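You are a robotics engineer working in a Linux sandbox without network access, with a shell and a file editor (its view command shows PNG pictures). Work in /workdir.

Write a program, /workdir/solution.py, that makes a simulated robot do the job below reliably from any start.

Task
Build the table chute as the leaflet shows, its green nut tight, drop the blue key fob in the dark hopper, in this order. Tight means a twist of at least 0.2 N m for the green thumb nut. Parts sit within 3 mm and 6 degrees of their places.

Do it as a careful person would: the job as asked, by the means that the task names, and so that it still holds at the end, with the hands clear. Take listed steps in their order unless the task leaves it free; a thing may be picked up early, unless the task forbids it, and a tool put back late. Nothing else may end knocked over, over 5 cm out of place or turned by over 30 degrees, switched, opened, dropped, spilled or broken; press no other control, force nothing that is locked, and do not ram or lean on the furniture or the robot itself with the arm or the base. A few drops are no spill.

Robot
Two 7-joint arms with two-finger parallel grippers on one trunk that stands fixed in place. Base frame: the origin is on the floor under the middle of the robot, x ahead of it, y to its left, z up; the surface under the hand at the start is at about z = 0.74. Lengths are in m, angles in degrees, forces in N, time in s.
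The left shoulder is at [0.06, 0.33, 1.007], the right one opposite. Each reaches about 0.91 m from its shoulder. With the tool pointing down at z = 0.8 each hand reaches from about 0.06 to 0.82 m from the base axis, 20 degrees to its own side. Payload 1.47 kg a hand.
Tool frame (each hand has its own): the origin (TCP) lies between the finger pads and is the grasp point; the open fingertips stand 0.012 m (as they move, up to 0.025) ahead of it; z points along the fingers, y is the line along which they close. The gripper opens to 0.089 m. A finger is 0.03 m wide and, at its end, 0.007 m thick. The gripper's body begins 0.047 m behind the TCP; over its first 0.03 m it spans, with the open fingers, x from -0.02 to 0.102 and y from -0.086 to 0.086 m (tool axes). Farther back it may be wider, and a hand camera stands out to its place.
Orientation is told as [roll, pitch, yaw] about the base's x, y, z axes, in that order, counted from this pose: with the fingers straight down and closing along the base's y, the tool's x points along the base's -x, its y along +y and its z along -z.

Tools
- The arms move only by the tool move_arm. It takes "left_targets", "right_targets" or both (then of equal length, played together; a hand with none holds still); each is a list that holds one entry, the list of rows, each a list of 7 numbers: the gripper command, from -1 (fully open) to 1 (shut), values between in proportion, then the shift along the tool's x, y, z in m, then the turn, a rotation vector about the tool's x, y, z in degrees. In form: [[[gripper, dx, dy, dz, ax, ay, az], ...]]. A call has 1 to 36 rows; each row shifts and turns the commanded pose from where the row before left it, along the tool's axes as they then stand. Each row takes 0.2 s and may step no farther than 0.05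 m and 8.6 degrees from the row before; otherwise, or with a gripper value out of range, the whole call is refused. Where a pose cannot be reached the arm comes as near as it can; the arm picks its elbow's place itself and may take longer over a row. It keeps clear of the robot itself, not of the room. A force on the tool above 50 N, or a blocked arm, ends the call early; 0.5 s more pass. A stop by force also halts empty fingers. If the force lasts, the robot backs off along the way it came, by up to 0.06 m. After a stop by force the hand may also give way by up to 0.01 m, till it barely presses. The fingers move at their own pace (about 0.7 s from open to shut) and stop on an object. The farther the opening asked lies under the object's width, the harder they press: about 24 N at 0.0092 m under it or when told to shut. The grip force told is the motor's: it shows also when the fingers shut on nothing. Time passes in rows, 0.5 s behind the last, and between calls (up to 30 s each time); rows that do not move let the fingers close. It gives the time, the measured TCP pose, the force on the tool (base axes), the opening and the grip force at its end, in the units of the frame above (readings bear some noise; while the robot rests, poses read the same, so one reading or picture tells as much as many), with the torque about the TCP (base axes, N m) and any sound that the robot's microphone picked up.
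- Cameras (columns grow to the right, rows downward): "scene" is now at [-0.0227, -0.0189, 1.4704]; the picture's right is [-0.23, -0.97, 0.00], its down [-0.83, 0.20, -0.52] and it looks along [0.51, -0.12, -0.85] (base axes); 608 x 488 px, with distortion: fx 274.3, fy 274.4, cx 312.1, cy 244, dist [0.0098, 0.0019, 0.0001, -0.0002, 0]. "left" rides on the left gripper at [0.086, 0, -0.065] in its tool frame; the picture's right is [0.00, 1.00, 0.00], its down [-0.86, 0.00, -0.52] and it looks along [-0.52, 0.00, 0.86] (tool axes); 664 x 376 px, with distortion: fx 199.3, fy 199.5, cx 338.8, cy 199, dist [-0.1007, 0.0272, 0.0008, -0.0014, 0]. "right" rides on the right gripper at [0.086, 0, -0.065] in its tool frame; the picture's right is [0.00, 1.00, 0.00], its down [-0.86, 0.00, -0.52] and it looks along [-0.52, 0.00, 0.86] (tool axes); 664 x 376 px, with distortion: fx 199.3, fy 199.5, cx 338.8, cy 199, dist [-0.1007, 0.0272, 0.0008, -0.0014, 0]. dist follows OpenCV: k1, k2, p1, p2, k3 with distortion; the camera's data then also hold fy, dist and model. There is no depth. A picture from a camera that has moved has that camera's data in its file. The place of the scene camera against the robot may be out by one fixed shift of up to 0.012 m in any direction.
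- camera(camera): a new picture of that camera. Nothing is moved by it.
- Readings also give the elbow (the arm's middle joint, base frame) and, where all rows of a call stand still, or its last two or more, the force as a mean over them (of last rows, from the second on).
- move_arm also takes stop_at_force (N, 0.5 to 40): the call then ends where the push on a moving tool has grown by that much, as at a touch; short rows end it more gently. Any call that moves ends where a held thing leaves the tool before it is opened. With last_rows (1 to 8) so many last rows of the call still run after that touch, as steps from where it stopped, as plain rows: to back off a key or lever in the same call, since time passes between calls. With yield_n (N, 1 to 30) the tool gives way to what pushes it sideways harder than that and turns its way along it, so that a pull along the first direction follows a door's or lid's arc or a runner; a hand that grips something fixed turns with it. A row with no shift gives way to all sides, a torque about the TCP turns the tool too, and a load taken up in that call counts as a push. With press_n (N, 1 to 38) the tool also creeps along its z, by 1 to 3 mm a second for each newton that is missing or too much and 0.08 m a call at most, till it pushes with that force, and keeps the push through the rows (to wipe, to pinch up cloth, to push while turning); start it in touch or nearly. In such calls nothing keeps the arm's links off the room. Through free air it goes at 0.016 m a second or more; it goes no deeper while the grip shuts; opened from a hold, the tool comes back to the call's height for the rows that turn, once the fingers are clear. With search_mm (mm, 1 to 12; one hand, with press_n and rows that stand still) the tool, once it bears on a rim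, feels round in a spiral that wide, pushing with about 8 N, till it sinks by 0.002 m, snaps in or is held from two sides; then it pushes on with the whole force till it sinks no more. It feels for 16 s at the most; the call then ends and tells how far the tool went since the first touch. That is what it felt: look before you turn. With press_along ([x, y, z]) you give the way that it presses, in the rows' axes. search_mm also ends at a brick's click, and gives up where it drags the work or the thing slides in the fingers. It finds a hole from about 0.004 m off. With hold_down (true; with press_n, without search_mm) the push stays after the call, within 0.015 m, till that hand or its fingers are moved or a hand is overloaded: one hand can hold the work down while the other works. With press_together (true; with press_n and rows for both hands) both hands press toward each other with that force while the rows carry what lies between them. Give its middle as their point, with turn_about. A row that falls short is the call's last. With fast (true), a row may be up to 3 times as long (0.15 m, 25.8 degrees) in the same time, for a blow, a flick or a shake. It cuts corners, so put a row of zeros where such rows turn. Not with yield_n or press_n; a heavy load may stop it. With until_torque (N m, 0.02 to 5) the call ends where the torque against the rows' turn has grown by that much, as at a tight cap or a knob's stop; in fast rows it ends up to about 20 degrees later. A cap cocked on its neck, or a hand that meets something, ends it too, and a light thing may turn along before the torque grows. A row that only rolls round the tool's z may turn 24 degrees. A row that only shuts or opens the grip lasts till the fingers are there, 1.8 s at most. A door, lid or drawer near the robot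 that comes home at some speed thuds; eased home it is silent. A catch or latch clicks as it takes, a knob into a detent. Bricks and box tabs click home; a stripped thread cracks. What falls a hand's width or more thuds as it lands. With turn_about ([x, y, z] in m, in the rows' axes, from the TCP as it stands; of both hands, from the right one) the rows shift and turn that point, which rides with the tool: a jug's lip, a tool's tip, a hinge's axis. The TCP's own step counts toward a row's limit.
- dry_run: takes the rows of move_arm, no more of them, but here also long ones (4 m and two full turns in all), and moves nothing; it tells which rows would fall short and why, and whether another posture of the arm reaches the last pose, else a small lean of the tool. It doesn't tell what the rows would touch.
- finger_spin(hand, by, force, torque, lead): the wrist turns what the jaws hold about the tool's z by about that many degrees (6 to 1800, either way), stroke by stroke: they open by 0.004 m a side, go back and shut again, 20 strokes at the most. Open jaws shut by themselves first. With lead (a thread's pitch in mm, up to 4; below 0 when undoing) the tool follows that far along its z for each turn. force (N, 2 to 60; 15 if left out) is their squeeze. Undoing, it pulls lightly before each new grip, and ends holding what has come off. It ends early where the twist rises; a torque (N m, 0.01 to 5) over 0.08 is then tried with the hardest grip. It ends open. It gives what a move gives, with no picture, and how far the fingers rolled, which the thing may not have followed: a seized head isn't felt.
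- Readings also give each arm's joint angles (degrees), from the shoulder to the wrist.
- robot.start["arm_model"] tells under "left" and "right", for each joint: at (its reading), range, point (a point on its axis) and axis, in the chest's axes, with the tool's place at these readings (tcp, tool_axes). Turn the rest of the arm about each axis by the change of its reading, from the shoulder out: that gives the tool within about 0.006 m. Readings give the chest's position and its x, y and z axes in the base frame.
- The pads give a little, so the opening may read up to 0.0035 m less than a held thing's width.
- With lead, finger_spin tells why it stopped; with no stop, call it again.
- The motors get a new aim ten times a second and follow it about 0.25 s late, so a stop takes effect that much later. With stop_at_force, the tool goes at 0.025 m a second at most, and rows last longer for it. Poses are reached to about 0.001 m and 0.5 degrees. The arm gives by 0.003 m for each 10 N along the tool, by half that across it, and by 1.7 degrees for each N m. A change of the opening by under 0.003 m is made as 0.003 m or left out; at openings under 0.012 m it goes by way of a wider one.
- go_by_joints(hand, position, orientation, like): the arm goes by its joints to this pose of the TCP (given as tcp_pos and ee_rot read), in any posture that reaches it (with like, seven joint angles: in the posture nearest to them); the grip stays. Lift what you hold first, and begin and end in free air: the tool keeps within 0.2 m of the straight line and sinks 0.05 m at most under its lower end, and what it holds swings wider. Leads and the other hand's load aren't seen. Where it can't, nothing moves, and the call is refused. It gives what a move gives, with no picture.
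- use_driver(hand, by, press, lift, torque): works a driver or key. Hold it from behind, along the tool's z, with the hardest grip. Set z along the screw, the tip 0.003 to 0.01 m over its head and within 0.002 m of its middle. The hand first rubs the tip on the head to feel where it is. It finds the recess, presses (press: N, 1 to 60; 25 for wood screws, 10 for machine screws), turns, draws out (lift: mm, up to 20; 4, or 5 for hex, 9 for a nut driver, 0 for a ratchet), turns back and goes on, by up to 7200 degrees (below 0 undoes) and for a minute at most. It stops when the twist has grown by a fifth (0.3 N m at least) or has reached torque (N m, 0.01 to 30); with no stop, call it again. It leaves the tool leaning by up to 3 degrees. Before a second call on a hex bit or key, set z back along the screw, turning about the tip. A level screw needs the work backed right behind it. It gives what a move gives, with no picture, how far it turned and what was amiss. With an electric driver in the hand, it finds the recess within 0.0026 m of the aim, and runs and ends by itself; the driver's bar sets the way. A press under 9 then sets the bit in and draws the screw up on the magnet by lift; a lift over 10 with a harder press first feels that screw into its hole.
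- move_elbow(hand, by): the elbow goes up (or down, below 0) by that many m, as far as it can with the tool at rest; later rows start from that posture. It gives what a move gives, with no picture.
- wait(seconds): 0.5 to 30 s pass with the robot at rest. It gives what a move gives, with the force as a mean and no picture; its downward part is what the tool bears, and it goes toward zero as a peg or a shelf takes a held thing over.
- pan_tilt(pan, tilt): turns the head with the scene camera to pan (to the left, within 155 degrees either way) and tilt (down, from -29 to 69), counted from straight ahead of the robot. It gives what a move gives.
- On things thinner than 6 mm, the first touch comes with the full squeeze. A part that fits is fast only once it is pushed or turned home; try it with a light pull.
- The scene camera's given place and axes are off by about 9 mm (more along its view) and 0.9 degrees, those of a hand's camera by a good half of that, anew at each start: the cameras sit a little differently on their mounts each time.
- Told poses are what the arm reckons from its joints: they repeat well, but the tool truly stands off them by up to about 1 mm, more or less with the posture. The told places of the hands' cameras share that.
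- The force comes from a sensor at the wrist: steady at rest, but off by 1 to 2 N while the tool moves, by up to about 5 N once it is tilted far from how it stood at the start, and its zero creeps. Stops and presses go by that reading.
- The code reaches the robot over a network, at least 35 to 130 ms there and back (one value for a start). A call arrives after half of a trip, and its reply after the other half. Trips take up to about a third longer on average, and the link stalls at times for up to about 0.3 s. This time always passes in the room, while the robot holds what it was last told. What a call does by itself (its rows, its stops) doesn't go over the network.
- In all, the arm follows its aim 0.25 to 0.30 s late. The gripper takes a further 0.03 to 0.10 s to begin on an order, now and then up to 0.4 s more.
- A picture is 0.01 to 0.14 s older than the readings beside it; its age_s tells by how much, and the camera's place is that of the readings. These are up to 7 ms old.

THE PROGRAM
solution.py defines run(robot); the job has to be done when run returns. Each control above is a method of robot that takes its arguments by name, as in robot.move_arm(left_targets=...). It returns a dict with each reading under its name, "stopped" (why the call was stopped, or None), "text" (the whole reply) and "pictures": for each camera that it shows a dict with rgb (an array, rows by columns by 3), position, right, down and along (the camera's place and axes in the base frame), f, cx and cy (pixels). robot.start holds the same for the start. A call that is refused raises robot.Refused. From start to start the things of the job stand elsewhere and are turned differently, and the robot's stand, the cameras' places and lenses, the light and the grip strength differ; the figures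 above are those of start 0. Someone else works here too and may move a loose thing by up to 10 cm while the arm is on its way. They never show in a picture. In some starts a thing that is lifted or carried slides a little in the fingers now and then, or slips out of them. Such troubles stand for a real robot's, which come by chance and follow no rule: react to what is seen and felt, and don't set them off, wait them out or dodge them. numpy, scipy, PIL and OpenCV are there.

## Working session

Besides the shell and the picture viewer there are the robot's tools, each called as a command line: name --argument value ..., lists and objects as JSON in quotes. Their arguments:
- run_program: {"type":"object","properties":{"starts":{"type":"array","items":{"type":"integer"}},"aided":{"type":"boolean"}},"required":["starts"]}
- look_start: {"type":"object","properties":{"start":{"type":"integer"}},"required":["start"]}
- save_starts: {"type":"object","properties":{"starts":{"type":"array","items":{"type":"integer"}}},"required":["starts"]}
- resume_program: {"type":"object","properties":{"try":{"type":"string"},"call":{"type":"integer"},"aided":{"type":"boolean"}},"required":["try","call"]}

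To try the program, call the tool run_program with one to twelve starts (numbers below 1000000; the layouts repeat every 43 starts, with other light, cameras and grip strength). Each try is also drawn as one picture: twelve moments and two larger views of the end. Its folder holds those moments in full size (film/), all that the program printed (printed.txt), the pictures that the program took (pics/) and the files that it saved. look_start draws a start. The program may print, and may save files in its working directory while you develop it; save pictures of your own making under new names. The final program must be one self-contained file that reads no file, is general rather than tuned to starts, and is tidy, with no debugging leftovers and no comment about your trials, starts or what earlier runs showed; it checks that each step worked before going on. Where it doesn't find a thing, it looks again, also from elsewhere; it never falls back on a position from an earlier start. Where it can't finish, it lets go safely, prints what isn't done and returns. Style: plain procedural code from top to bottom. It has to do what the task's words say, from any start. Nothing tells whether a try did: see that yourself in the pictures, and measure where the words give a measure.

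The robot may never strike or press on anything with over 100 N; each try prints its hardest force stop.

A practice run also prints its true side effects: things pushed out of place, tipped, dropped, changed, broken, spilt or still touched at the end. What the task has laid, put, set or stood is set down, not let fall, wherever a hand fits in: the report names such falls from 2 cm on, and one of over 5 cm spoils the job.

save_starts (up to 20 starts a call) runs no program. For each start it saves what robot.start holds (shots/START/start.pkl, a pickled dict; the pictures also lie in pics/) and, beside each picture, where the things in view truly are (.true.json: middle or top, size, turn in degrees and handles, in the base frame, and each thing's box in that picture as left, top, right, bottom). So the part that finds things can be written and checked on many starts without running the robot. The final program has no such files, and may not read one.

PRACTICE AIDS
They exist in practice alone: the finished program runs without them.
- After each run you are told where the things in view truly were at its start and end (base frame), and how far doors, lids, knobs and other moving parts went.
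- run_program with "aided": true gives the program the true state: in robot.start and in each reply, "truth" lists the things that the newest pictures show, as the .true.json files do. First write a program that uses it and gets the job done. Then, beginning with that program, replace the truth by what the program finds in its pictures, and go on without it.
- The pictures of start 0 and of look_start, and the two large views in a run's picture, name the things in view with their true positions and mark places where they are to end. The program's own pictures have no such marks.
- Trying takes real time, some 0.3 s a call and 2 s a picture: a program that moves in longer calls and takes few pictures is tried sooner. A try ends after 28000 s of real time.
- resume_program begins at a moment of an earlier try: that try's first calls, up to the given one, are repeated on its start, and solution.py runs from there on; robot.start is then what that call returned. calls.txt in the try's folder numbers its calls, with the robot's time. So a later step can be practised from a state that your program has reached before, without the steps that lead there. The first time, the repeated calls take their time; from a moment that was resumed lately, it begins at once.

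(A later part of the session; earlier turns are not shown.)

```bash
cd /workdir && cat src/i_route.py src/j_work.py
```

```text
# ---------------------------------------------------------------- routes through free air

MARGIN = 0.02


def held_pose(tool):
    return tool @ inverse(HELD["hold"])


def room_at(hand, tool, joints):
    """How far the arm, its hand and what it holds are from the table and all things."""
    solids = [(hand_model(width_of(hand)), tool)] + ([(BODIES[HELD["name"]], held_pose(tool))] if HELD else [])
    return min([room_for(model, pose, enough=MARGIN) for model, pose in solids] + [forearm_room(hand, joints)])


def ladder(hand, tool, joints):
    """Poses that lead up and away from a pose step by step, each with its joint angles."""
    rungs, room = [(tool, joints)], room_at(hand, tool, joints)
    while len(rungs) < 11 and tool[2, 3] < 1.22:
        inward = unit((ARMS[hand]["shoulder"] - tool[:3, 3]) * (1, 1, 0))
        options = []
        for rank, way in enumerate((UP, -tool[:3, 2], UP + inward, UP - inward, inward)):
            step = 0.04 * unit(way)
            posture = best_posture(ARMS[hand], shift(*step) @ tool, joints)[0]
            if posture is not None and np.abs(posture - joints).max() < 45:
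                rooms = [room_at(hand, shift(*step * share) @ tool, posture) for share in (0.3, 0.65, 1)]
                options.append((min(*rooms, room + MM, 0.008) - rank * 0.1 * MM, rooms[-1], step, posture))
                if min(rooms) >= min(room, 0.008):
                    break
        least, reached, step, posture = max(options, key=lambda entry: entry[0], default=(-np.inf,) * 4)
        if least < min(room - MM, 0.003):
            break
        tool, joints, room = shift(*step) @ tool, posture, reached
        rungs.append((tool, joints))
    return rungs


def swing_is_clear(hand, start, end):
    """Whether the arm keeps its margin, and the tool near the straight line, on the way between two postures."""
    path = np.linspace(start, end, int(np.abs(end - start).max() / 2.5) + 2)
    tools = arm_poses(ARMS[hand], path)[0]
    places = tools[:, :3, 3]
    line = np.linspace(places[0], places[-1], 30)
    if (places[:, 2].min() < min(places[0, 2], places[-1, 2]) - 0.04
            or np.linalg.norm(places[:, None] - line, axis=2).min(axis=1).max() > 0.17):
        return False
    coarse_first = sorted(range(len(path)), key=lambda k: (k not in (0, len(path) - 1), k % 5))
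    return all(room_at(hand, tools[k], path[k]) >= MARGIN for k in coarse_first)


def swings_between(hand, start, end, detour):
    """Clear swings from one posture to another as (pose, joints), straight or by way of a high pose; else None."""
    arm = ARMS[hand]
    last = (arm_poses(arm, end)[0][0], end)
    if not detour:
        return [last] if swing_is_clear(hand, start, end) else None
    halfway = (start + end) / 2
    for height in (1.1, 1.2, 1.28):
        tool = arm_poses(arm, halfway)[0][0]
        tool = within_reach(hand, raised(tool, max(height - tool[2, 3], 0)))
        joints = best_posture(arm, tool, halfway)[0]
        if joints is not None and swing_is_clear(hand, start, joints) and swing_is_clear(hand, joints, end):
            return [(tool, joints), last]
    return None


def within_reach(hand, tool):
    """The pose, drawn level toward the middle of the arm's reach till the arm gets there with ease."""
    for _ in range(40):
        if best_posture(ARMS[hand], tool)[1] < 5:
            break
        tool = shift(*0.02 * unit(np.array([0.4, SIDE[hand] * 0.3, tool[2, 3]]) - tool[:3, 3])) @ tool
    return tool


def route_to(hand, target):
    """The lowest clear route as (poses to climb through, swings, poses to sink through), or None."""
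    joints = best_posture(ARMS[hand], target)[0]
    if joints is None:
        return None
    out, back = ladder(hand, tool_of(hand), joints_of(hand)), ladder(hand, target, joints)
    free_out, free_back = ([k for k, rung in enumerate(rungs) if room_at(hand, *rung) >= MARGIN] for rungs in (out, back))
    pairs = sorted(((i, j) for i in free_out for j in free_back), key=lambda pair: pair[0] ** 2 + pair[1] ** 2)
    for detour in (False, True):
        for i, j in pairs[::-1][:12] if detour else pairs:
            swings = swings_between(hand, out[i][1], back[j][1], detour)
            if swings:
                return ([pose for pose, _ in out[1:i + 1]], swings[:-1] + [back[j]], [pose for pose, _ in back[:j][::-1]])
    return None


def travel(robot, hand, target):
    """Brings the tool to the target through free air; tells whether it got there unstopped."""
    distance, angle = apart(tool_of(hand), target)
    if distance < 0.012 and angle < 8:
        return glide(robot, hand, target)
    route = route_to(hand, target)
    if route is None:
        return False
    climb, swings, sink = route
    return (glide(robot, hand, *climb) and all(swing(robot, hand, *stage) for stage in swings)
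            and glide(robot, hand, *sink))


def park(robot, hand):
    """Puts a hand up and aside, turned as it needs the least motion."""
    spots = [fingers_down(0.27, SIDE[hand] * 0.55, 1.13, yaw) for yaw in range(0, 360, 30)]
    spots.sort(key=lambda spot: best_posture(ARMS[hand], spot, joints_of(hand))[1])
    return any(travel(robot, hand, spot) for spot in spots[:3])


def use(robot, hand):
    """Makes this hand the busy one; tells whether the other is out of its way."""
    if BUSY["hand"] != hand and park(robot, BUSY["hand"]):
        BUSY["hand"] = hand
    return BUSY["hand"] == hand


# ---------------------------------------------------------------- looking round

def look_round(robot, hand, spot, height, back):
    """Views of a spot on the table from four sides."""
    views = []
    if use(robot, hand):
        set_grip(robot, hand, OPEN)
        bearing = np.degrees(np.arctan2(*(spot - ARMS[hand]["shoulder"])[1::-1]))
        turns = (50, 135, 225, 310) if SIDE[hand] * joints_of(hand)[6] < 0 else (310, 225, 135, 50)
        for degrees in turns:
            tool = fingers_down(*spot[:2], height, bearing + SIDE[hand] * degrees) @ shift(x=back)
            while room_for(hand_model(OPEN), within_reach(hand, tool)) < MARGIN and tool[2, 3] < 1.15:
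                tool = raised(tool, 0.03)
            if travel(robot, hand, within_reach(hand, tool)):
                views.append(look(robot, hand))
    return views


def survey(robot):
    """Views of the whole table, each half by the hand on its side."""
    views = []
    for hand in sorted(HANDS, key=lambda hand: hand != BUSY["hand"]):
        spot = carry(PLACES["plate"], np.array([0.03, 0.075 + SIDE[hand] * 0.225, 0]))
        views += look_round(robot, hand, spot, 1.08, 0.10)
    return views


# ---------------------------------------------------------------- keeping track of things

def follow(name, view):
    """Fits a known thing anew in one view; tells whether it is still about there."""
    backing, pose = settle(name, PLACES[name], [view])
    if backing > SEEN:
        PLACES[name] = pose
    return backing > SEEN


def search_for(robot, name):
    """Looks for a thing from four sides of where it last was, then over the whole table."""
    if name in PLACES:
        near = middle_of(name)
        hand = min(HANDS, key=lambda hand: np.linalg.norm(ARMS[hand]["shoulder"] - near))
        if find(name, look_round(robot, hand, near, 0.98, 0.07), near):
            return True
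    return find(name, survey(robot))


def follow_held(view):
    """Fits the held thing in the hand: where it was gripped, unless the view clearly says that it has slid."""
    model, tool = MODELS[HELD["name"]], view["tool"]
    fingers = [(hand_model(view["width"], True), tool)]
    firm, sliding = (stiffness_of((6, 1, play), (0.03, 2 * play, 0.03), tool[:3, :3]) for play in (0.1, 5))
    pose = fit(model, held_pose(tool), [view], firm, fingers, (4, 3, 2, 2), True)
    results = [(support(model, pose, [view], fingers, True) + 0.15, pose)]
    for x, z, angle in np.mgrid[-0.006:0.007:0.006, -0.006:0.013:0.006, -12:13:12].reshape(3, -1).T:
        start = tool @ shift(x, 0, z + 0.015) @ turn("y", angle) @ shift(z=-0.015) @ inverse(HELD["hold"])
        pose = fit(model, start, [view], sliding, fingers, (7, 5, 3, 2), True)
        results.append((support(model, pose, [view], fingers, True), pose))
    backing, pose = max(results, key=lambda entry: entry[0])
    if backing > 0.3:
        HELD["hold"] = inverse(pose) @ tool
    return backing, results[0][0] - 0.15


def plate_offset(view):
    """The shift by which this view sees the plate off its place; it makes up for the arm's and the camera's errors."""
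    model, place = MODELS["plate"], PLACES["plate"]
    blockers = blockers_for("plate") + [(MODELS[HELD["name"]], held_pose(view["tool"]))]
    pose = fit(model, place, [view], stiffness_of((1, 1, 0.01), (0.005, 0.005, 0.005)), blockers)
    return pose @ inverse(place)


def sits_home(name, view):
    backing, pose = settle(name, PLACES[name], [view], (4, 3, 2))
    return backing, np.linalg.norm(middle_of(name, pose) - middle_of(name)), apart(pose, PLACES[name])[1]


# ---------------------------------------------------------------- taking and putting

def still_held(robot, move):
    """Whether the fingers, shut anew, stand on the thing. If they don't, it has fallen somewhere under the hand."""
    hand = move["hand"]
    set_grip(robot, hand, 0)
    if abs(width_of(hand) - move["width"]) < min(4, 0.6 * move["width"]):
        return True
    if HELD:
        PLACES[move["name"]] = set_at(move["name"], STANCES[move["name"]][0], tool_of(hand)[:3, 3])
        HELD.clear()
    return False


def let_go(robot, hand, opening, way):
    set_grip(robot, hand, opening)
    glide(robot, hand, shift(*way) @ tool_of(hand), stop_at_force=8)


def take(robot, move):
    """Comes to a thing with two looks, grips it and lifts it. Tells "held", "lost" or that it needs a new plan."""
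    name, hand, (opening, way) = move["name"], move["hand"], move["coming"]
    planned = PLACES[name]
    if not use(robot, hand):
        return "again"
    set_grip(robot, hand, opening)
    if not travel(robot, hand, shift(*way) @ planned @ move["hold"]):
        return "again"
    for share in (0.5, 0):
        if not follow(name, look(robot, hand)):
            return "lost"
        if np.linalg.norm(middle_of(name) - middle_of(name, planned)) > 0.005 or apart(planned, PLACES[name])[1] > 7:
            return "again"
        tool = PLACES[name] @ move["hold"]
        if not glide(robot, hand, shift(*way * (share + 0.4)) @ tool, shift(*way * share) @ tool, stop_at_force=5):
            let_go(robot, hand, opening, way * 0.7)
            return "lost"
    if not still_held(robot, move):
        let_go(robot, hand, opening, way)
        return "lost"
    HELD.update(name=name, hold=move["hold"])
    del PLACES[name]
    look(robot, hand)
    glide(robot, hand, raised(tool, LIFT), stop_at_force=15)
    return "held" if still_held(robot, move) else "lost"


def height_over(hand, goal):
    return middle_of(HELD["name"], held_pose(tool_of(hand)))[2] - middle_of(HELD["name"], goal)[2]


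def press_down(robot, hand, newtons, **guards):
    send(robot, hand, [row(hand)] * 5, press_n=newtons, press_along=(-tool_of(hand)[2, :3]).tolist(), **guards)


def feel_home(robot, hand, goal, depth, reach):
    """Lowers the held part till it touches and feels round for its seat if it stands on the rim; tells if it is in."""
    tool = goal @ HELD["hold"]
    glide(robot, hand, raised(tool, depth + 0.006), stop_at_force=4)
    glide(robot, hand, raised(tool, -0.005), pace=0.004, stop_at_force=4)
    if height_over(hand, goal) > 0.003:
        press_down(robot, hand, 12, search_mm=reach)
    if height_over(hand, goal) < depth - 0.005:
        press_down(robot, hand, 14)
    return abs(height_over(hand, goal)) < 0.003


def twist_of(hand):
    return READING[hand + "_moment"][2]


def tighten(robot, move):
    """Screws the nut down from the stud's tip, stroke by stroke; tells whether it is home and tight."""
    hand, turned = move["hand"], 0
    stroke = stroke_from(hand, move["goal"] @ move["hold"])
    start = tool_of(hand)
    for _ in range(int(3600 / stroke)):
        poses = [about_stud(degrees) @ start for degrees in np.arange(7.5, stroke + 1, 7.5)]
        free = glide(robot, hand, *poses, until_torque=0.3)
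        if not free:
            robot.wait(seconds=0.5)
            return True
        turned += stroke
        start = raised(start, -PITCH * stroke / 360)
        set_grip(robot, hand, NUT_OPENING)
        glide(robot, hand, *poses[::-1], start)
        set_grip(robot, hand, 0)
    return False


def put(robot, move):
    """Carries the held thing to its goal, seats it or sets it down, and lets go; tells how that went."""
    name, hand = move["name"], move["hand"]
    for reach in (4, 6, 8):
        travel(robot, hand, hover_over(move) @ HELD["hold"])
        if not still_held(robot, move):
            return "lost"
        view = look(robot, hand)
        follow_held(view)
        goal = plate_offset(view) @ move["goal"] if move["home"] else move["goal"]
        tool = goal @ HELD["hold"]
        if name == "fob" and move["home"]:
            done = glide(robot, hand, raised(tool, move["rise"] - 0.004), tool, stop_at_force=4)
        elif name == "nut" or not move["home"]:
            glide(robot, hand, raised(tool, move["rise"] - 0.006), raised(tool, -0.008), pace=0.004, stop_at_force=3)
            done = not move["home"] or tighten(robot, move)
        else:
            done = feel_home(robot, hand, goal, seat_of(name)[1], reach)
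        if done:
            break
        glide(robot, hand, raised(tool_of(hand), move["rise"] - height_over(hand, goal)), stop_at_force=15)
    else:
        return "stuck"
    PLACES[name] = move["goal"]
    HELD.clear()
    let_go(robot, hand, *move["going"])
    if not move["home"]:
        return "again"
    if name != "fob":
        sits_home(name, look(robot, hand))
    BUILT.append(name)
    return "home"


def nudge_dish(robot, name):
    """Slides the dish a little away from where a part lies or belongs, with shut fingers against its inner wall."""
    NUDGED.append(name)
    dish = PLACES["dish"]
    ends = [middle_of(name), middle_of(name, homes_of(name)[0])]
    away = unit(min(((middle_of("dish") - end) * (1, 1, 0) for end in ends), key=np.linalg.norm))
    ways = [turn("z", yaw)[:3, :3] @ away for yaw in (0, 20, -20, 40, -40)]
    way = max(ways, key=lambda way: room_for(BODIES["dish"], shift(*way * NUDGE) @ dish, ["dish", "plate", "table"], 0.005))
    x, y, z = middle_of("dish") + way * 0.035 + (0, 0, fingertip(0) * MM - 0.024)
    tools = [fingers_down(x, y, z, np.degrees(np.arctan2(way[1], way[0])) + side) for side in (90, -90)]
    options = [(reach_cost(hand, tool, [STAND_OFF * UP, way * 0.06]), hand, tool) for hand in HANDS for tool in tools
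               if min(room_for(hand_model(0), raised(tool, height), ["dish"]) for height in (0, 0.04, STAND_OFF)) > 0.004]
    cost, hand, tool = min(options, key=lambda entry: entry[0], default=(np.inf, None, None))
    if np.isfinite(cost) and use(robot, hand):
        set_grip(robot, hand, 0)
        if travel(robot, hand, raised(tool, STAND_OFF)) and glide(robot, hand, tool, stop_at_force=4):
            glide(robot, hand, shift(*way * (DISH_WALL - 0.035 + NUDGE)) @ tool, stop_at_force=10)
            pushed = (tool_of(hand) - tool)[:3, 3] @ way - (DISH_WALL - 0.035)
            PLACES["dish"] = shift(*way * max(pushed, 0)) @ dish
            glide(robot, hand, shift(*way * -0.015) @ tool_of(hand))
        glide(robot, hand, raised(tool_of(hand), STAND_OFF), stop_at_force=8)
        follow("dish", look(robot, hand))


def build(robot, name):
    """Brings one part home; tells whether that worked."""
    lost = None if name in PLACES else name
    for _ in range(10):
        if lost and not search_for(robot, lost) and lost == name:
            return False
        move, lost = next_move(name), None
        if move is None:
            return False
        if move == "dish":
            nudge_dish(robot, name)
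            continue
        state = take(robot, move)
        if state == "held":
            state = put(robot, move)
        if state in ("home", "stuck"):
            return state == "home"
        if state == "lost":
            lost = move["name"]
    return False


def run(robot):
    note(robot.start)
    for hand in HANDS:
        ARMS[hand], GRIPS[hand], MOUNTS[hand] = arm_geometry(robot.start, hand), OPEN, np.eye(4)
    views = [make_view(hand, robot.start["pictures"][hand], tool_of(hand), width_of(hand)) for hand in HANDS]
    find_plate(views)
    use(robot, "left")
    find_everything(views + survey(robot))
    for name in ORDER:
        if not build(robot, name):
            print("Not done:", ", ".join(part for part in ORDER if part not in BUILT))
            break
    park(robot, BUSY["hand"])
```

```bash
cd /workdir && cat dev/tail.py dev/env.py dev/mkres.py dev/L.sh dev/r1.py dev/ed.py; ls; ls data | head -50; nproc
```

```text
# ---- development logging
import pickle as _pk, time as _tm, traceback as _tb
_LOG = open('dev.txt', 'w'); _SHOTS = []; _DEPTH = [0]; _TRUTH = {}; _CALLS = [0]; _INHAND = {}; _QUIET = []
np.set_printoptions(precision=1, suppress=True, linewidth=200)
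_TN={"short pillar":"short pillar","medium pillar":"medium pillar","tall pillar":"tall pillar","low section":"low slide section","medium section":"medium slide section","high section":"high-walled slide section","hopper":"dark hopper","nut":"green thumb nut","guard":"orange dish guard","sign":"green sign","fob":"blue key fob","dish":"clear dish","print board":"print board","pillar board":"pillar board","leaflet":"chute leaflet"}
def _log(*a):
    print('%4d %6.1f ' % (_CALLS[0], READING.get('time', 0)) + '  ' * _DEPTH[0], *a, file=_LOG, flush=True)
def _brief(x):
    if isinstance(x, dict):
        if 'coming' in x:
            a, b = (PLACES[x['name']] if x['name'] in PLACES else np.eye(4)) @ x['hold'], x['goal'] @ x['hold']
            return '<%s %s c%.1f w%.0f tilt %.0f/%.0f cam %.0f/%.0f open %.0f/%.0f>' % (x['name'], x['hand'], x['cost'], x['width'], tilt_of(a), tilt_of(b), heading(a), heading(b), x['coming'][0], x['going'][0]) + ('' if x['home'] else ' TABLE %s' % (x['goal'][:3, 3] * 1000))
        return 'view' if 'image' in x else 'dict'
    if isinstance(x, np.ndarray): return '%s y%.0f' % (x[:3, 3] * 1000, heading(x)) if x.shape == (4, 4) else str(x * 1000 if np.abs(x).max() < 2 else x)
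    if isinstance(x, (list, tuple)): return '[%d]' % len(x) if len(x) > 3 or isinstance(x, list) else '(' + ','.join(map(_brief, x)) + ')'
    if isinstance(x, (float, np.floating)): return '%.3f' % x
    return '' if isinstance(x, _Robot) else str(x)
def _state(): return {**{k: v for k, v in PLACES.items()}, **({'held': HELD['hold']} if HELD else {})}
def _wrap(name, changes=False):
    if name not in globals(): return
    f = globals()[name]
    def g(*a, **k):
        before, t = _state(), _tm.process_time()
        if name in ('take', 'put', 'search_for', 'tighten', 'nudge_dish'): _log(name, *map(_brief, a[:2]))
        _DEPTH[0] += 1
        if name == 'tighten': _QUIET.append(1)
        try: r = f(*a, **k)
        finally: _DEPTH[0] -= 1
        extra = ''
        if name == 'tighten': _QUIET.clear()
        if changes:
            for n, p in _state().items():
                if n in before and p is not before[n] and (n == 'plate' or n not in BUILT):
                    if n == 'held': d = to_step(inverse(p) @ before[n]); d[:3] = carry(inverse(p), MODELS[HELD['name']]['middle']) - carry(inverse(before[n]), MODELS[HELD['name']]['middle'])
                    else: d = np.r_[middle_of(n, p) - middle_of(n, before[n]), to_step(p @ inverse(before[n]))[3:]]
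                    extra += ' %s%s' % (n, d * [1e3, 1e3, 1e3, 57.3, 57.3, 57.3])
        if name == 'feel_home': extra = 'seated-aim %s seated-global %s' % ((middle_of(HELD['name'], held_pose(tool_of(a[1]))) - middle_of(HELD['name'], a[2])) * 1000, (middle_of(HELD['name'], held_pose(tool_of(a[1]))) - middle_of(HELD['name'], homes_of(HELD['name'])[0])) * 1000)
        if name == 'follow': extra += ' sup %.2f' % settle(a[0], PLACES[a[0]], [a[1]])[0]
        if name == 'find_everything': extra = 'plate %s %.2f missing %s' % (PLACES['plate'][:2, 3] * 1000, heading(PLACES['plate']), [n for n in _TN if n not in PLACES])
        _log('=', name, _brief(r), extra, 'cpu%.0f' % (_tm.process_time() - t) if _tm.process_time() - t > 1 else '')
        return r
    globals()[name] = g
class _Robot:
    def __init__(s, r): s.r, s.start, s.Refused = r, r.start, r.Refused
    def __getattr__(s, n):
        def g(**k):
            _CALLS[0] += 1
            hand = k.get('hand') or k.get('camera') or ('left' if 'left_targets' in k else 'right')
            try: r = getattr(s.r, n)(**k)
            except s.r.Refused as e:
                _log('!REFUSED', n, e); raise
            for t in r.get('truth') or []:
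                t = t if isinstance(t, dict) else {}
                if 'centre' in t:
                    old = _TRUTH.get(t['name'])
                    if old and np.linalg.norm(np.subtract(old['centre'], t['centre'])) > 0.0025 and t['name'] != _TN.get(HELD.get('name')):
                        _log('#MOVED', t['name'], old['centre'], old['yaw'], '->', t['centre'], t['yaw'], t['tilt'])
                    _TRUTH[t['name']] = t
                    if t['name'] == _TN.get(HELD.get('name')) and n != 'camera' and not _QUIET:
                        T = pose_of(r[hand + '_tcp_pos'], Rotation.from_euler('xyz', r[hand + '_ee_rot'], degrees=True).as_matrix() @ FINGERS_DOWN)
                        now = carry(inverse(T), np.array(t['centre'])) * 1000
                        if _INHAND.get('name') == t['name'] and np.linalg.norm(now - _INHAND['at']) > 2.2:
                            _log('#SLID', t['name'], now - _INHAND['at'], 'gravity', -T[2, :3], 'tilt', _INHAND['tilt'], t['tilt'])
                        if _INHAND.get('name') != t['name'] or np.linalg.norm(now - _INHAND['at']) > 2.2: _INHAND.update(name=t['name'], at=now, tilt=t['tilt'])
            if not HELD: _INHAND.clear()
            if n == 'camera':
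                pic = {a: b for a, b in r['pictures'][hand].items() if a != 'rgb'}
                _SHOTS.append(dict(call=_CALLS[0], hand=hand, pic=pic, tool=tool_of(hand), width=width_of(hand), places=dict(PLACES), mounts=dict(MOUNTS), held=dict(HELD), built=list(BUILT), truth=r.get('truth'), reading={a: b for a, b in READING.items() if a not in ('pictures', 'truth', 'text', 'arm_model')}))
                t = _TRUTH.get(_TN.get(HELD.get('name')))
                _log('.look', hand, 'held err %s yaw %s tilt %s' % ((middle_of(HELD['name'], held_pose(tool_of(hand))) - t['centre']) * 1000, t['yaw'], t['tilt']) if t and r.get('truth') else '')
                return r
            rows = (k.get('left_targets') or k.get('right_targets') or [[]])[0]
            opts = {a: b for a, b in k.items() if a not in ('left_targets', 'right_targets', 'hand', 'position', 'orientation', 'like', 'press_along')}
            odd = ''
            if n == 'go_by_joints':
                odd = 'dt%.1f dq%.0f off%.0f' % (r['time'] - READING['time'], np.abs(np.subtract(k['like'], joints_of(hand))).max(), np.abs(np.subtract(k['like'], r[hand + '_joint angles'])).max())
            said = [l for l in r['text'].split('\n') if l.strip() and l.split(':')[0].strip() not in r]
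            _log('.' + n, hand[0], len(rows) or '', opts or '', odd, np.array(r[hand + '_tcp_pos']) * 1000, 'F', np.array(r[hand + '_force']), 'M%.2f nut %s %s' % (r[hand + '_moment'][2], _TRUTH.get(_TN['nut'], {}).get('yaw'), _TRUTH.get(_TN['nut'], {}).get('centre', [0] * 3)[2]) if HELD.get('name') == 'nut' else '', 'w%.1f' % (r[hand + '_grip_width'] * 1000), (r['stopped'] or '').split('; the commanded')[0].replace('the force on the tool changed by as much as was asked', 'touch').replace('stopped in ', '').replace(' (%s hand)' % hand, ''), ' | '.join(said)[:400],
                 {a: r[a] for a in r if a not in s.start and a not in ('stopped', 'text', 'truth') and not any(w in a for w in ('mean force', 'joints allow', 'stopped in'))} or '')
            return r
        return g
for _n in ('take', 'put', 'next_move', 'park', 'find_everything', 'search_for', 'tighten', 'feel_home', 'set_aside', 'nudge_dish', 'in_the_way', 'plate_offset'): _wrap(_n)
for _n in ('follow', 'follow_plate', 'follow_held', 'sits_home', 'check_near'): _wrap(_n, True)
_run = run
def run(robot):
    try: _run(_Robot(robot))
    except Exception:
        _log(_tb.format_exc()); print(_tb.format_exc()[-600:])
    _pk.dump(_SHOTS, open('shots.pkl', 'wb'))
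import sys,os,pickle,time,glob,json
os.environ.setdefault('OMP_NUM_THREADS','1');os.environ.setdefault('OPENBLAS_NUM_THREADS','1')
sys.path.insert(0,'/workdir/dev')
for _f in sorted(glob.glob('/workdir/src/*.py')): exec(compile(open(_f).read(),_f,'exec'))
from mont import mont
np.set_printoptions(precision=3,suppress=True,linewidth=170)
cv2.setNumThreads(1)
def truth(s):
    D={}
    for f in glob.glob(f'/workdir/shots/{s%43}/pics/*.true.json'):
        for t in json.load(open(f))['things']: D[t['name']+('T' if 'top' in t else '')]=t
    return D
def overlay(v,items,z=1.0,c=None,size=None,flip=True,g=0.7):
    H,W=v['image'].shape[:2];size=size or (int(W*z),int(H*z));c=(W/2,H/2) if c is None else c;s=-z if flip else z
    A=np.array([[s,0,size[0]/2-s*c[0]],[0,s,size[1]/2-s*c[1]]])
    im=cv2.warpAffine((255*(np.clip(v['image'][:,:,::-1],0,255)/255.)**g).astype(np.uint8),A,size,flags=cv2.INTER_CUBIC)
    for it in items:
        m,T=it[:2];_,px,_,_=visible_edges(v,m,T,*it[2:])
        for q in px: cv2.circle(im,tuple(int(x*16) for x in A@np.r_[q,1]),10,(0,0,255),-1,cv2.LINE_AA,4)
    return im
import multiprocessing as mp
plates=pickle.load(open('dev/plates.pkl','rb'))
def load(s,cal=False):
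    MOUNTS.update({h:np.eye(4) for h in HANDS});PLACES.clear()
    V=[make_view(*l) for l in pickle.load(open(f'data/survey_{s}.pkl','rb'))]
    if cal:
        M,T=pickle.load(open(f'data/cal_{s}.pkl','rb'));MOUNTS.update(M);PLACES['plate']=T
    return V
SS=sorted(int(f.split('_')[1][:-4]) for f in glob.glob('data/survey_*'))
TN={"short pillar":"short pillar","medium pillar":"medium pillar","tall pillar":"tall pillar","low section":"low slide section","medium section":"medium slide section","high section":"high-walled slide section","hopper":"dark hopper","nut":"green thumb nut","guard":"orange dish guard","sign":"green sign","fob":"blue key fob","dish":"clear dish","print board":"print board","pillar board":"pillar board","leaflet":"chute leaflet"}
def err(s,n,T):
    t=truth(s).get(TN.get(n))
    if t is None: return '?'
    return '%s %d'%(','.join(map(str,((carry(T,MODELS[n]['middle'])-t['centre'])*1000).round().astype(int))),(heading(T)-t['yaw']+180)%360-180)
def pmap(f,L):
    with mp.Pool(2) as P:
        for o in P.imap(f,L): print(o,flush=True)
def true_scene(s):
    "PLACES from the truth files, else from the survey"
    st=pickle.load(open(f'shots/{s}/start.pkl','rb'))
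    for h in HANDS: ARMS[h]=arm_geometry(st,h);GRIPS[h]=OPEN
    note(st);PLACES.clear()
    if os.path.exists(f'data/pl_{s}.pkl'): PLACES.update(pickle.load(open(f'data/pl_{s}.pkl','rb')))
    else: return False
    return True
def desc(m,pose):
    if m is None: return 'NONE'
    a,b=pose@m['hold'],m['goal']@m['hold']
    return '%s c%.1f w%.0f tilt %.0f/%.0f cam %.0f/%.0f open %.0f/%.0f'%(m['hand'][0],m['cost'],m['width'],tilt_of(a),tilt_of(b),heading(a),heading(b),m['coming'][0],m['going'][0])+('' if m.get('home',1) else ' TABLE %s'%m['goal'][:3,3].round(2))
def shots(run):
    "the logged looks of a run, by call number"
    d=glob.glob(f'runs/{run}*')[0] if not os.path.isdir(str(run)) else run
    F=sorted((f for f in glob.glob(d+'/pics/*.png') if not os.path.basename(f).startswith('000_') and 'scene' not in f),key=lambda f:int(os.path.basename(f).split('_')[0]))
    L=pickle.load(open(d+'/shots.pkl','rb'));F=F[len(F)-len(L):]
    return {s['call']:dict(s,file=f) for s,f in zip(L,F)}
def restore(s):
    PLACES.clear();PLACES.update(s['places']);MOUNTS.update(s['mounts']);HELD.clear();HELD.update(s['held']);BUILT[:]=s['built'];READING.update(s['reading'])
    rgb=cv2.imread(s['file'])[:,:,::-1]
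    return make_view(s['hand'],dict(s['pic'],rgb=rgb),s['tool'],s['width'])
def grid(ims,n,path='view/a.png'):
    while len(ims)%n: ims.append(ims[0]*0)
    cv2.imwrite(path,np.vstack([np.hstack(ims[k:k+n]) for k in range(0,len(ims),n)]))
"mkres.py RUN SHOTCALL BODY : builds solution.py with the state of that logged look, for resume_program"
import sys,pickle,base64,subprocess
exec(open('dev/env.py').read())
run,call,body=sys.argv[1],int(sys.argv[2]),sys.argv[3]
s=[x for x in pickle.load(open(f'runs/{run}/shots.pkl','rb')) if x['call']<=call][-1]
st=pickle.load(open('shots/%d/start.pkl'%(int(run.split('start')[1].split('_')[0])%43),'rb'))
L=lambda d:{k:np.asarray(v).tolist() if isinstance(v,np.ndarray) else v for k,v in d.items()}
state=dict(p=L(s['places']),m=L(s['mounts']),h=L(s['held']),b=s['built'],busy=s['hand'],a={h:L(arm_geometry(st,h)) for h in HANDS})
open('/tmp/res.py','w').write('''
def _resume(robot):
    S=%r
    A=lambda d:{k:np.array(v) if isinstance(v,list) else v for k,v in d.items()}
    note(robot.start);PLACES.update(A(S['p']));MOUNTS.update(A(S['m']));HELD.update(A(S['h']));BUILT[:]=S['b'];BUSY['hand']=S['busy']
    for h in HANDS: ARMS[h]=A(S['a'][h]);GRIPS[h]=0.0 if HELD and h==S['busy'] else width_of(h)
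'''%state+open(body).read())
subprocess.run(['./mk.sh','/tmp/res.py'])
#!/bin/sh
# L.sh RUN FROM TO : raw lines by call number
awk -v a=$2 -v b=$3 '$1>=a && $1<=b' runs/$1/dev.txt | sed -e "s/stop_at_force/saf/; s/the left tool went since the first touch/went/; s/the right tool went since the first touch/went/; s/it sank and bears again, or is held from two sides/sank/; s/  */ /g; s/\.move_arm/mv/; s/\.go_by_joints/gj/; s/'//g" | cut -c1-${4:-200}
exec(open("dev/env.py").read())
def set_arm(h,q):
    T=arm_poses(ARMS[h],q)[0][0]
    READING[h+'_tcp_pos']=T[:3,3];READING[h+'_ee_rot']=Rotation.from_matrix(T[:3,:3]@FINGERS_DOWN).as_euler('xyz',degrees=True);READING[h+'_joint angles']=q
def go(h,T):
    t=time.time();r=route_to(h,T);set_arm(h,best_posture(ARMS[h],T)[0])
    return 'NOROUTE' if r is None else '%d/%d/%d'%tuple(map(len,r))
def one(s):
    true_scene(s);o=[str(s)];BUILT.clear();NUDGED.clear()
    for n in ORDER:
      for _ in range(4):
        t=time.time();P=PLACES[n];m=next_move(n);t=time.time()-t
        if m=='dish':
            NUDGED.append(1);PLACES['dish']=shift(-NUDGE)@PLACES['dish'];o.append('  dish t%.0f'%t);continue
        if m is None: o.append('  '+n+' NONE t%.0f'%t);break
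        n0=n;n=m['name'];P=PLACES[n]
        h=m['hand'];BUSY['hand']=h;READING[h+'_grip_width']=m['coming'][0]*MM
        a=go(h,shift(*m['coming'][1])@P@m['hold'])
        set_arm(h,best_posture(ARMS[h],raised(P@m['hold'],LIFT))[0]);HELD.update(name=n,hold=m['hold']);del PLACES[n];READING[h+'_grip_width']=m['width']*MM
        b=go(h,raised(m['goal'],m['rise'])@m['hold']);HELD.clear();PLACES[n]=m['goal']
        set_arm(h,best_posture(ARMS[h],shift(*m['going'][1])@m['goal']@m['hold'])[0])
        if m['cost']>3.5 or t>5 or '/1/' not in a or '/1/' not in b or not m['home']: o.append('  %s: %s | %s | %s t%.0f %s'%(n,desc(m,P),a,b,t,stroke_from(h,m['goal']@m['hold']) if n=='nut' and m['home'] else ''))
        n=n0
        if m['home']: break
      PLACES[n]=homes_of(n)[0];BUILT.append(n)
    return '\n'.join(o)
pmap(one,[int(a) for a in sys.argv[1:]] or SS)
def edit(p,*pairs):
    s=open(p).read()
    for a,b in pairs:
        assert a in s,(p,a)
        s=s.replace(a,b)
    open(p,'w').write(s)
def cut(p,a,b,new=''):
    s=open(p).read();i=s.index(a);j=s.index(b,i+1) if b else len(s)
    open(p,'w').write(s[:i]+new+s[j:])
data
dev
mk.sh
pics
runs
shots
solution.py
src
start0
view
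ba_010_start0.pkl
ba_010_start1.pkl
ba_010_start2.pkl
ba_010_start3.pkl
ba_011_start10.pkl
ba_011_start15.pkl
ba_011_start2.pkl
ba_011_start5.pkl
ba_011_start6.pkl
ba_011_start8.pkl
cal_0.pkl
cal_010_start0.pkl
cal_010_start1.pkl
cal_010_start2.pkl
cal_010_start3.pkl
cal_011_start10.pkl
cal_011_start15.pkl
cal_011_start2.pkl
cal_011_start5.pkl
cal_011_start6.pkl
cal_011_start8.pkl
cal_11.pkl
cal_14.pkl
cal_17.pkl
cal_22.pkl
cal_23.pkl
cal_30.pkl
cal_32.pkl
cal_38.pkl
cal_4.pkl
cal_7.pkl
cal_9.pkl
pl_0.pkl
pl_11.pkl
pl_14.pkl
pl_17.pkl
pl_22.pkl
pl_23.pkl
pl_30.pkl
pl_32.pkl
pl_38.pkl
pl_4.pkl
pl_7.pkl
pl_9.pkl
survey_0.pkl
survey_11.pkl
survey_14.pkl
survey_17.pkl
survey_22.pkl
survey_23.pkl
2
```

```bash
cd /workdir && ls runs | tail -30; ls runs/010_start0; ls shots | tr '\n' ' '; cat shots/0/pics/000_scene.true.json | head -c 2500
```

```text
004_start4
005_start2
006_start34
007_start0
007_start11
007_start14
007_start17
007_start22
007_start23
007_start30
007_start32
007_start38
007_start4
007_start7
007_start9
008_start0
009_start0
010_start0
010_start1
010_start2
010_start3
011_start10
011_start15
011_start2
011_start5
011_start6
011_start8
012_start1
calls.txt
dev.txt
film
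film.png
pics
printed.txt
shots.pkl
solution.py
0 1 10 11 12 13 14 15 16 17 18 19 2 20 21 22 23 24 25 26 27 28 29 3 30 31 32 33 34 35 36 37 38 39 4 40 41 42 5 6 7 8 9 {"time_s": 0.0, "things": [{"name": "short pillar", "centre": [0.64, -0.029, 0.773], "size": [0.02, 0.02, 0.066], "yaw": -172.0, "tilt": 0, "foot_top_z": [0.74, 0.806], "box": [265, 172, 272, 191]}, {"name": "low slide section", "centre": [0.41, 0.066, 0.774], "size": [0.065, 0.056, 0.068], "yaw": -104.0, "tilt": 0, "foot_top_z": [0.74, 0.808], "box": [234, 229, 264, 258]}, {"name": "medium pillar", "centre": [0.566, 0.216, 0.797], "size": [0.02, 0.02, 0.102], "yaw": -105.0, "tilt": 0, "foot_top_z": [0.746, 0.848], "box": [181, 192, 201, 216]}, {"name": "medium slide section", "centre": [0.424, 0.231, 0.777], "size": [0.065, 0.056, 0.075], "yaw": -56.0, "tilt": 0, "foot_top_z": [0.74, 0.815], "box": [169, 238, 210, 269]}, {"name": "tall pillar", "centre": [0.582, 0.274, 0.818], "size": [0.02, 0.02, 0.145], "yaw": -105.0, "tilt": 0, "foot_top_z": [0.746, 0.891], "box": [154, 181, 181, 216]}, {"name": "high-walled slide section", "centre": [0.285, 0.005, 0.781], "size": [0.068, 0.056, 0.083], "yaw": -28.0, "tilt": 0, "foot_top_z": [0.74, 0.823], "box": [260, 259, 292, 297]}, {"name": "dark hopper", "centre": [0.401, -0.534, 0.762], "size": [0.083, 0.14, 0.044], "yaw": 5.0, "tilt": 0, "foot_top_z": [0.74, 0.784], "box": [415, 194, 469, 225]}, {"name": "green sign", "centre": [0.282, -0.47, 0.763], "size": [0.06, 0.005, 0.034], "yaw": -92.0, "tilt": 0, "foot_top_z": [0.746, 0.78], "box": [426, 242, 450, 251]}, {"name": "orange dish guard", "centre": [0.289, -0.225, 0.745], "size": [0.058, 0.024, 0.09], "yaw": 165.0, "tilt": 81, "foot_top_z": [0.726, 0.764], "box": [340, 254, 374, 274]}, {"name": "green thumb nut",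 "centre": [0.316, -0.61, 0.747], "size": [0.027, 0.027, 0.014], "yaw": -75.0, "tilt": 0, "foot_top_z": [0.74, 0.754], "box": [466, 228, 478, 238]}, {"name": "blue key fob", "centre": [0.289, -0.327, 0.755], "size": [0.044, 0.019, 0.006], "yaw": -92.0, "tilt": 90, "foot_top_z": [0.746, 0.765], "box": [383, 253, 398, 259]}, {"name": "dark hopper", "top": [0.403, -0.562, 0.754], "size": [0.048, 0.048], "yaw": 5.0}, {"name": "clear dish", "centre": [0.44, -0.266, 0.772], "size": [0.152, 0.148, 0.049], "yaw": -90.0, "tilt": 0, "foot_top_z": [0.748, 0.797], "box": [332, 193, 381, 239]}, {"name": "print board", "centre": [0.285, -0.402, 0.751], "size": [0.22, 0.072, 0.022], "yaw": -92.0, "tilt": 0, "foot_top_z": [0.74, 0.762], "box": [375, 238, 453, 271]}]}
```

View /workdir/start0/pics/000_scene.png

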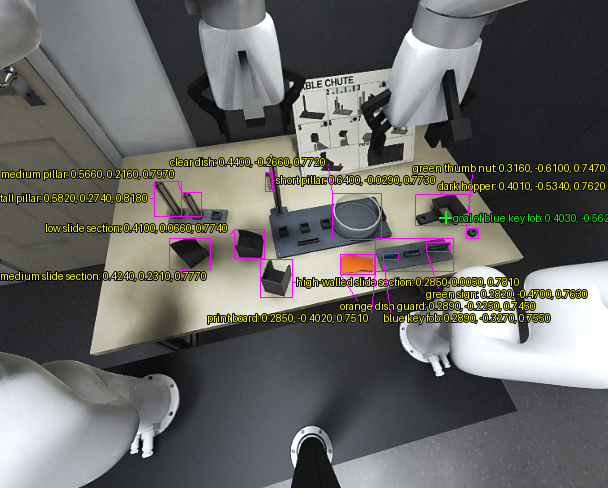

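```bash
cd /workdir && grep -rhoE "the commanded[^|'\"]{0,200}" runs/*/printed.txt runs/*/calls.txt runs/*/dev.txt 2>/dev/null | sort | uniq -c | sort -rn | head -5; head -c 600 runs/010_start0/calls.txt; echo; ./dev/L.sh 010_start0 22 50 190
```

```text
     18 the commanded pose now lies on the row
      3 the commanded pose is now the measured one  {
      3 the commanded pose is now the measured one
1 3.2 s go_by_joints
2 3.9 s move_arm
3 5.2 s go_by_joints
4 5.2 s camera
5 7.6 s go_by_joints
6 7.7 s camera
7 10.0 s go_by_joints
8 10.0 s camera
9 12.4 s go_by_joints
10 12.5 s camera
11 15.2 s go_by_joints
12 15.9 s move_arm
13 21.9 s go_by_joints
14 22.0 s camera
15 24.4 s go_by_joints
16 24.4 s camera
17 26.6 s go_by_joints
18 26.7 s camera
19 29.1 s go_by_joints
20 29.1 s camera
21 60.3 s move_arm
22 64.0 s go_by_joints
23 64.1 s camera
24 66.3 s move_arm
25 66.3 s camera
26 68.5 s move_arm
27 69.7 s move_arm
28 69.7 s camera
29 71.9 s move_arm
30 72.7 s move_arm
31 75.3 s go_by_joints

 22 60.3 gj r dt3.7 dq140 off2 [643.2 -28.2 886.9] F [0. 0.4 0. ] w39.7 
 23 64.0 .look right 
 23 64.0 = follow True short pillar[ 0. -1. -0. 0. 0. 5.1] sup 0.82 
 24 64.0 mv r 2 {saf: 5} [642.7 -30.2 847.1] F [0. 0.1 0.1] w39.7 
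 25 66.3 .look right 
 25 66.3 = follow True short pillar[-0.8 0. -0. 0. 0. -1.6] sup 0.86 
 26 66.3 mv r 2 {saf: 5} [642.2 -30.3 806.3] F [0. 0.3 0.4] w39.7 
 27 68.5 mv r 1 [642.3 -30.3 806.6] F [-0.1 0.4 0.2] w20.0 
 28 69.7 .look right held err [-0.1 0.4 -0.3] yaw -172.0 tilt 1
 29 69.7 mv r 1 {saf: 15} [642.6 -29.7 847.4] F [ 0.1 0.3 -0.2] w20.0 
 30 71.9 mv r 1 [642.5 -29.7 847. ] F [-0.1 0.2 -0.4] w20.0 
 30 72.7 = take held 
 30 72.7 put <short pillar right c1.4 w20 tilt 10/10 cam 0/-90 open 40/40>
 31 72.7 gj r dt2.6 dq87 off1 [ 441.2 -173.8 885. ] F [-0.1 -0.3 -0.3] w20.0 
 32 75.3 mv r 1 [ 440.6 -173.6 845.2] F [-1. -0.1 -0.2] w20.0 
 33 76.1 mv r 1 [ 440.4 -173.7 845.2] F [-0.3 -0.1 0. ] w20.0 
 34 76.8 .look right held err [ 0.4 0.9 -0.7] yaw 90.0 tilt 1
 34 76.8 = follow_held (0.788,0.638) held[-2.2 0.9 0. 0. -0. -0. ] 
 34 76.8 = plate_offset [-0.9 -0. 0. ] y-0 
 35 76.8 mv r 1 {saf: 4} [ 441.3 -175.3 837. ] F [-0.2 -0.4 -0.4] w20.0 
 36 78.1 mv r 7 {saf: 4} [ 441.7 -175.1 834.3] F [-0.4 -0.2 0.9] w20.0 row 3: touch 
 37 79.2 mv r 5 {press_n: 12, search_mm: 4} [ 440.9 -173.4 814.1] F [-0.5 -0.4 0.9] w20.0 row 5: sank {went: [-0.0014, 0.0017, -0.02]}
 38 85.3 mv r 5 {press_n: 14} [ 441.2 -173. 813.8] F [-6.4 -1.6 14.4] w20.0 
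 38 86.8 = feel_home True seated-aim [ 0.1 2.6 -0.7] seated-global [-0.8 2.5 -0.7] 
 39 86.8 mv r 1 [ 441.1 -173.1 814.1] F [-0.5 0.2 0. ] w40.0 
 40 88.7 mv r 2 {saf: 8} [ 441.2 -187.5 887.3] F [-0.1 -0.1 0.1] w40.0 
 41 92.5 .look right 
 41 92.5 = sits_home (0.649,0.002,0.002) 
 41 92.5 = put home 
 41 92.5 = next_move <medium pillar left c0.7 w20 tilt 0/0 cam -109/90 open 40/40> 
 41 92.5 take <medium pillar left c0.7 w20 tilt 0/0 cam -109/90 open 40/40>
 42 92.5 gj r dt3.1 dq48 off0 [ 271. -549.4 1130.1] F [ 0. -0.1 0. ] w40.0 
 42 95.6 = park True 
 43 95.6 mv l 1 [ 269.7 550.2 1130.1] F [0.1 0.1 0.1] w40.3 
 44 97.5 gj l dt4.8 dq204 off0 [566.2 217.8 929.1] F [0.3 0.2 0.1] w40.3 
 45 102.3 .look left 
 45 102.3 = follow True medium pillar[ 0. -0.9 0. -0. -0. 4.7] sup 0.66 
 46 102.3 mv l 2 {saf: 5} [565.8 217.1 888.5] F [0.1 0.2 0.1] w40.3 
 47 104.6 .look left 
 47 104.6 = follow True medium pillar[ 0.2 -0.2 0. -0. -0. -2. ] sup 0.74 
 48 104.6 mv l 2 {saf: 5} [566.6 217.2 849.5] F [ 0.2 -0.2 0.1] w40.3 
 49 106.8 mv l 1 [566.6 217.2 849.5] F [ 0. -0.1 0.5] w20.0 
 50 108.0 .look left held err [0.7 1.4 0.4] yaw -107.0 tilt 0
```

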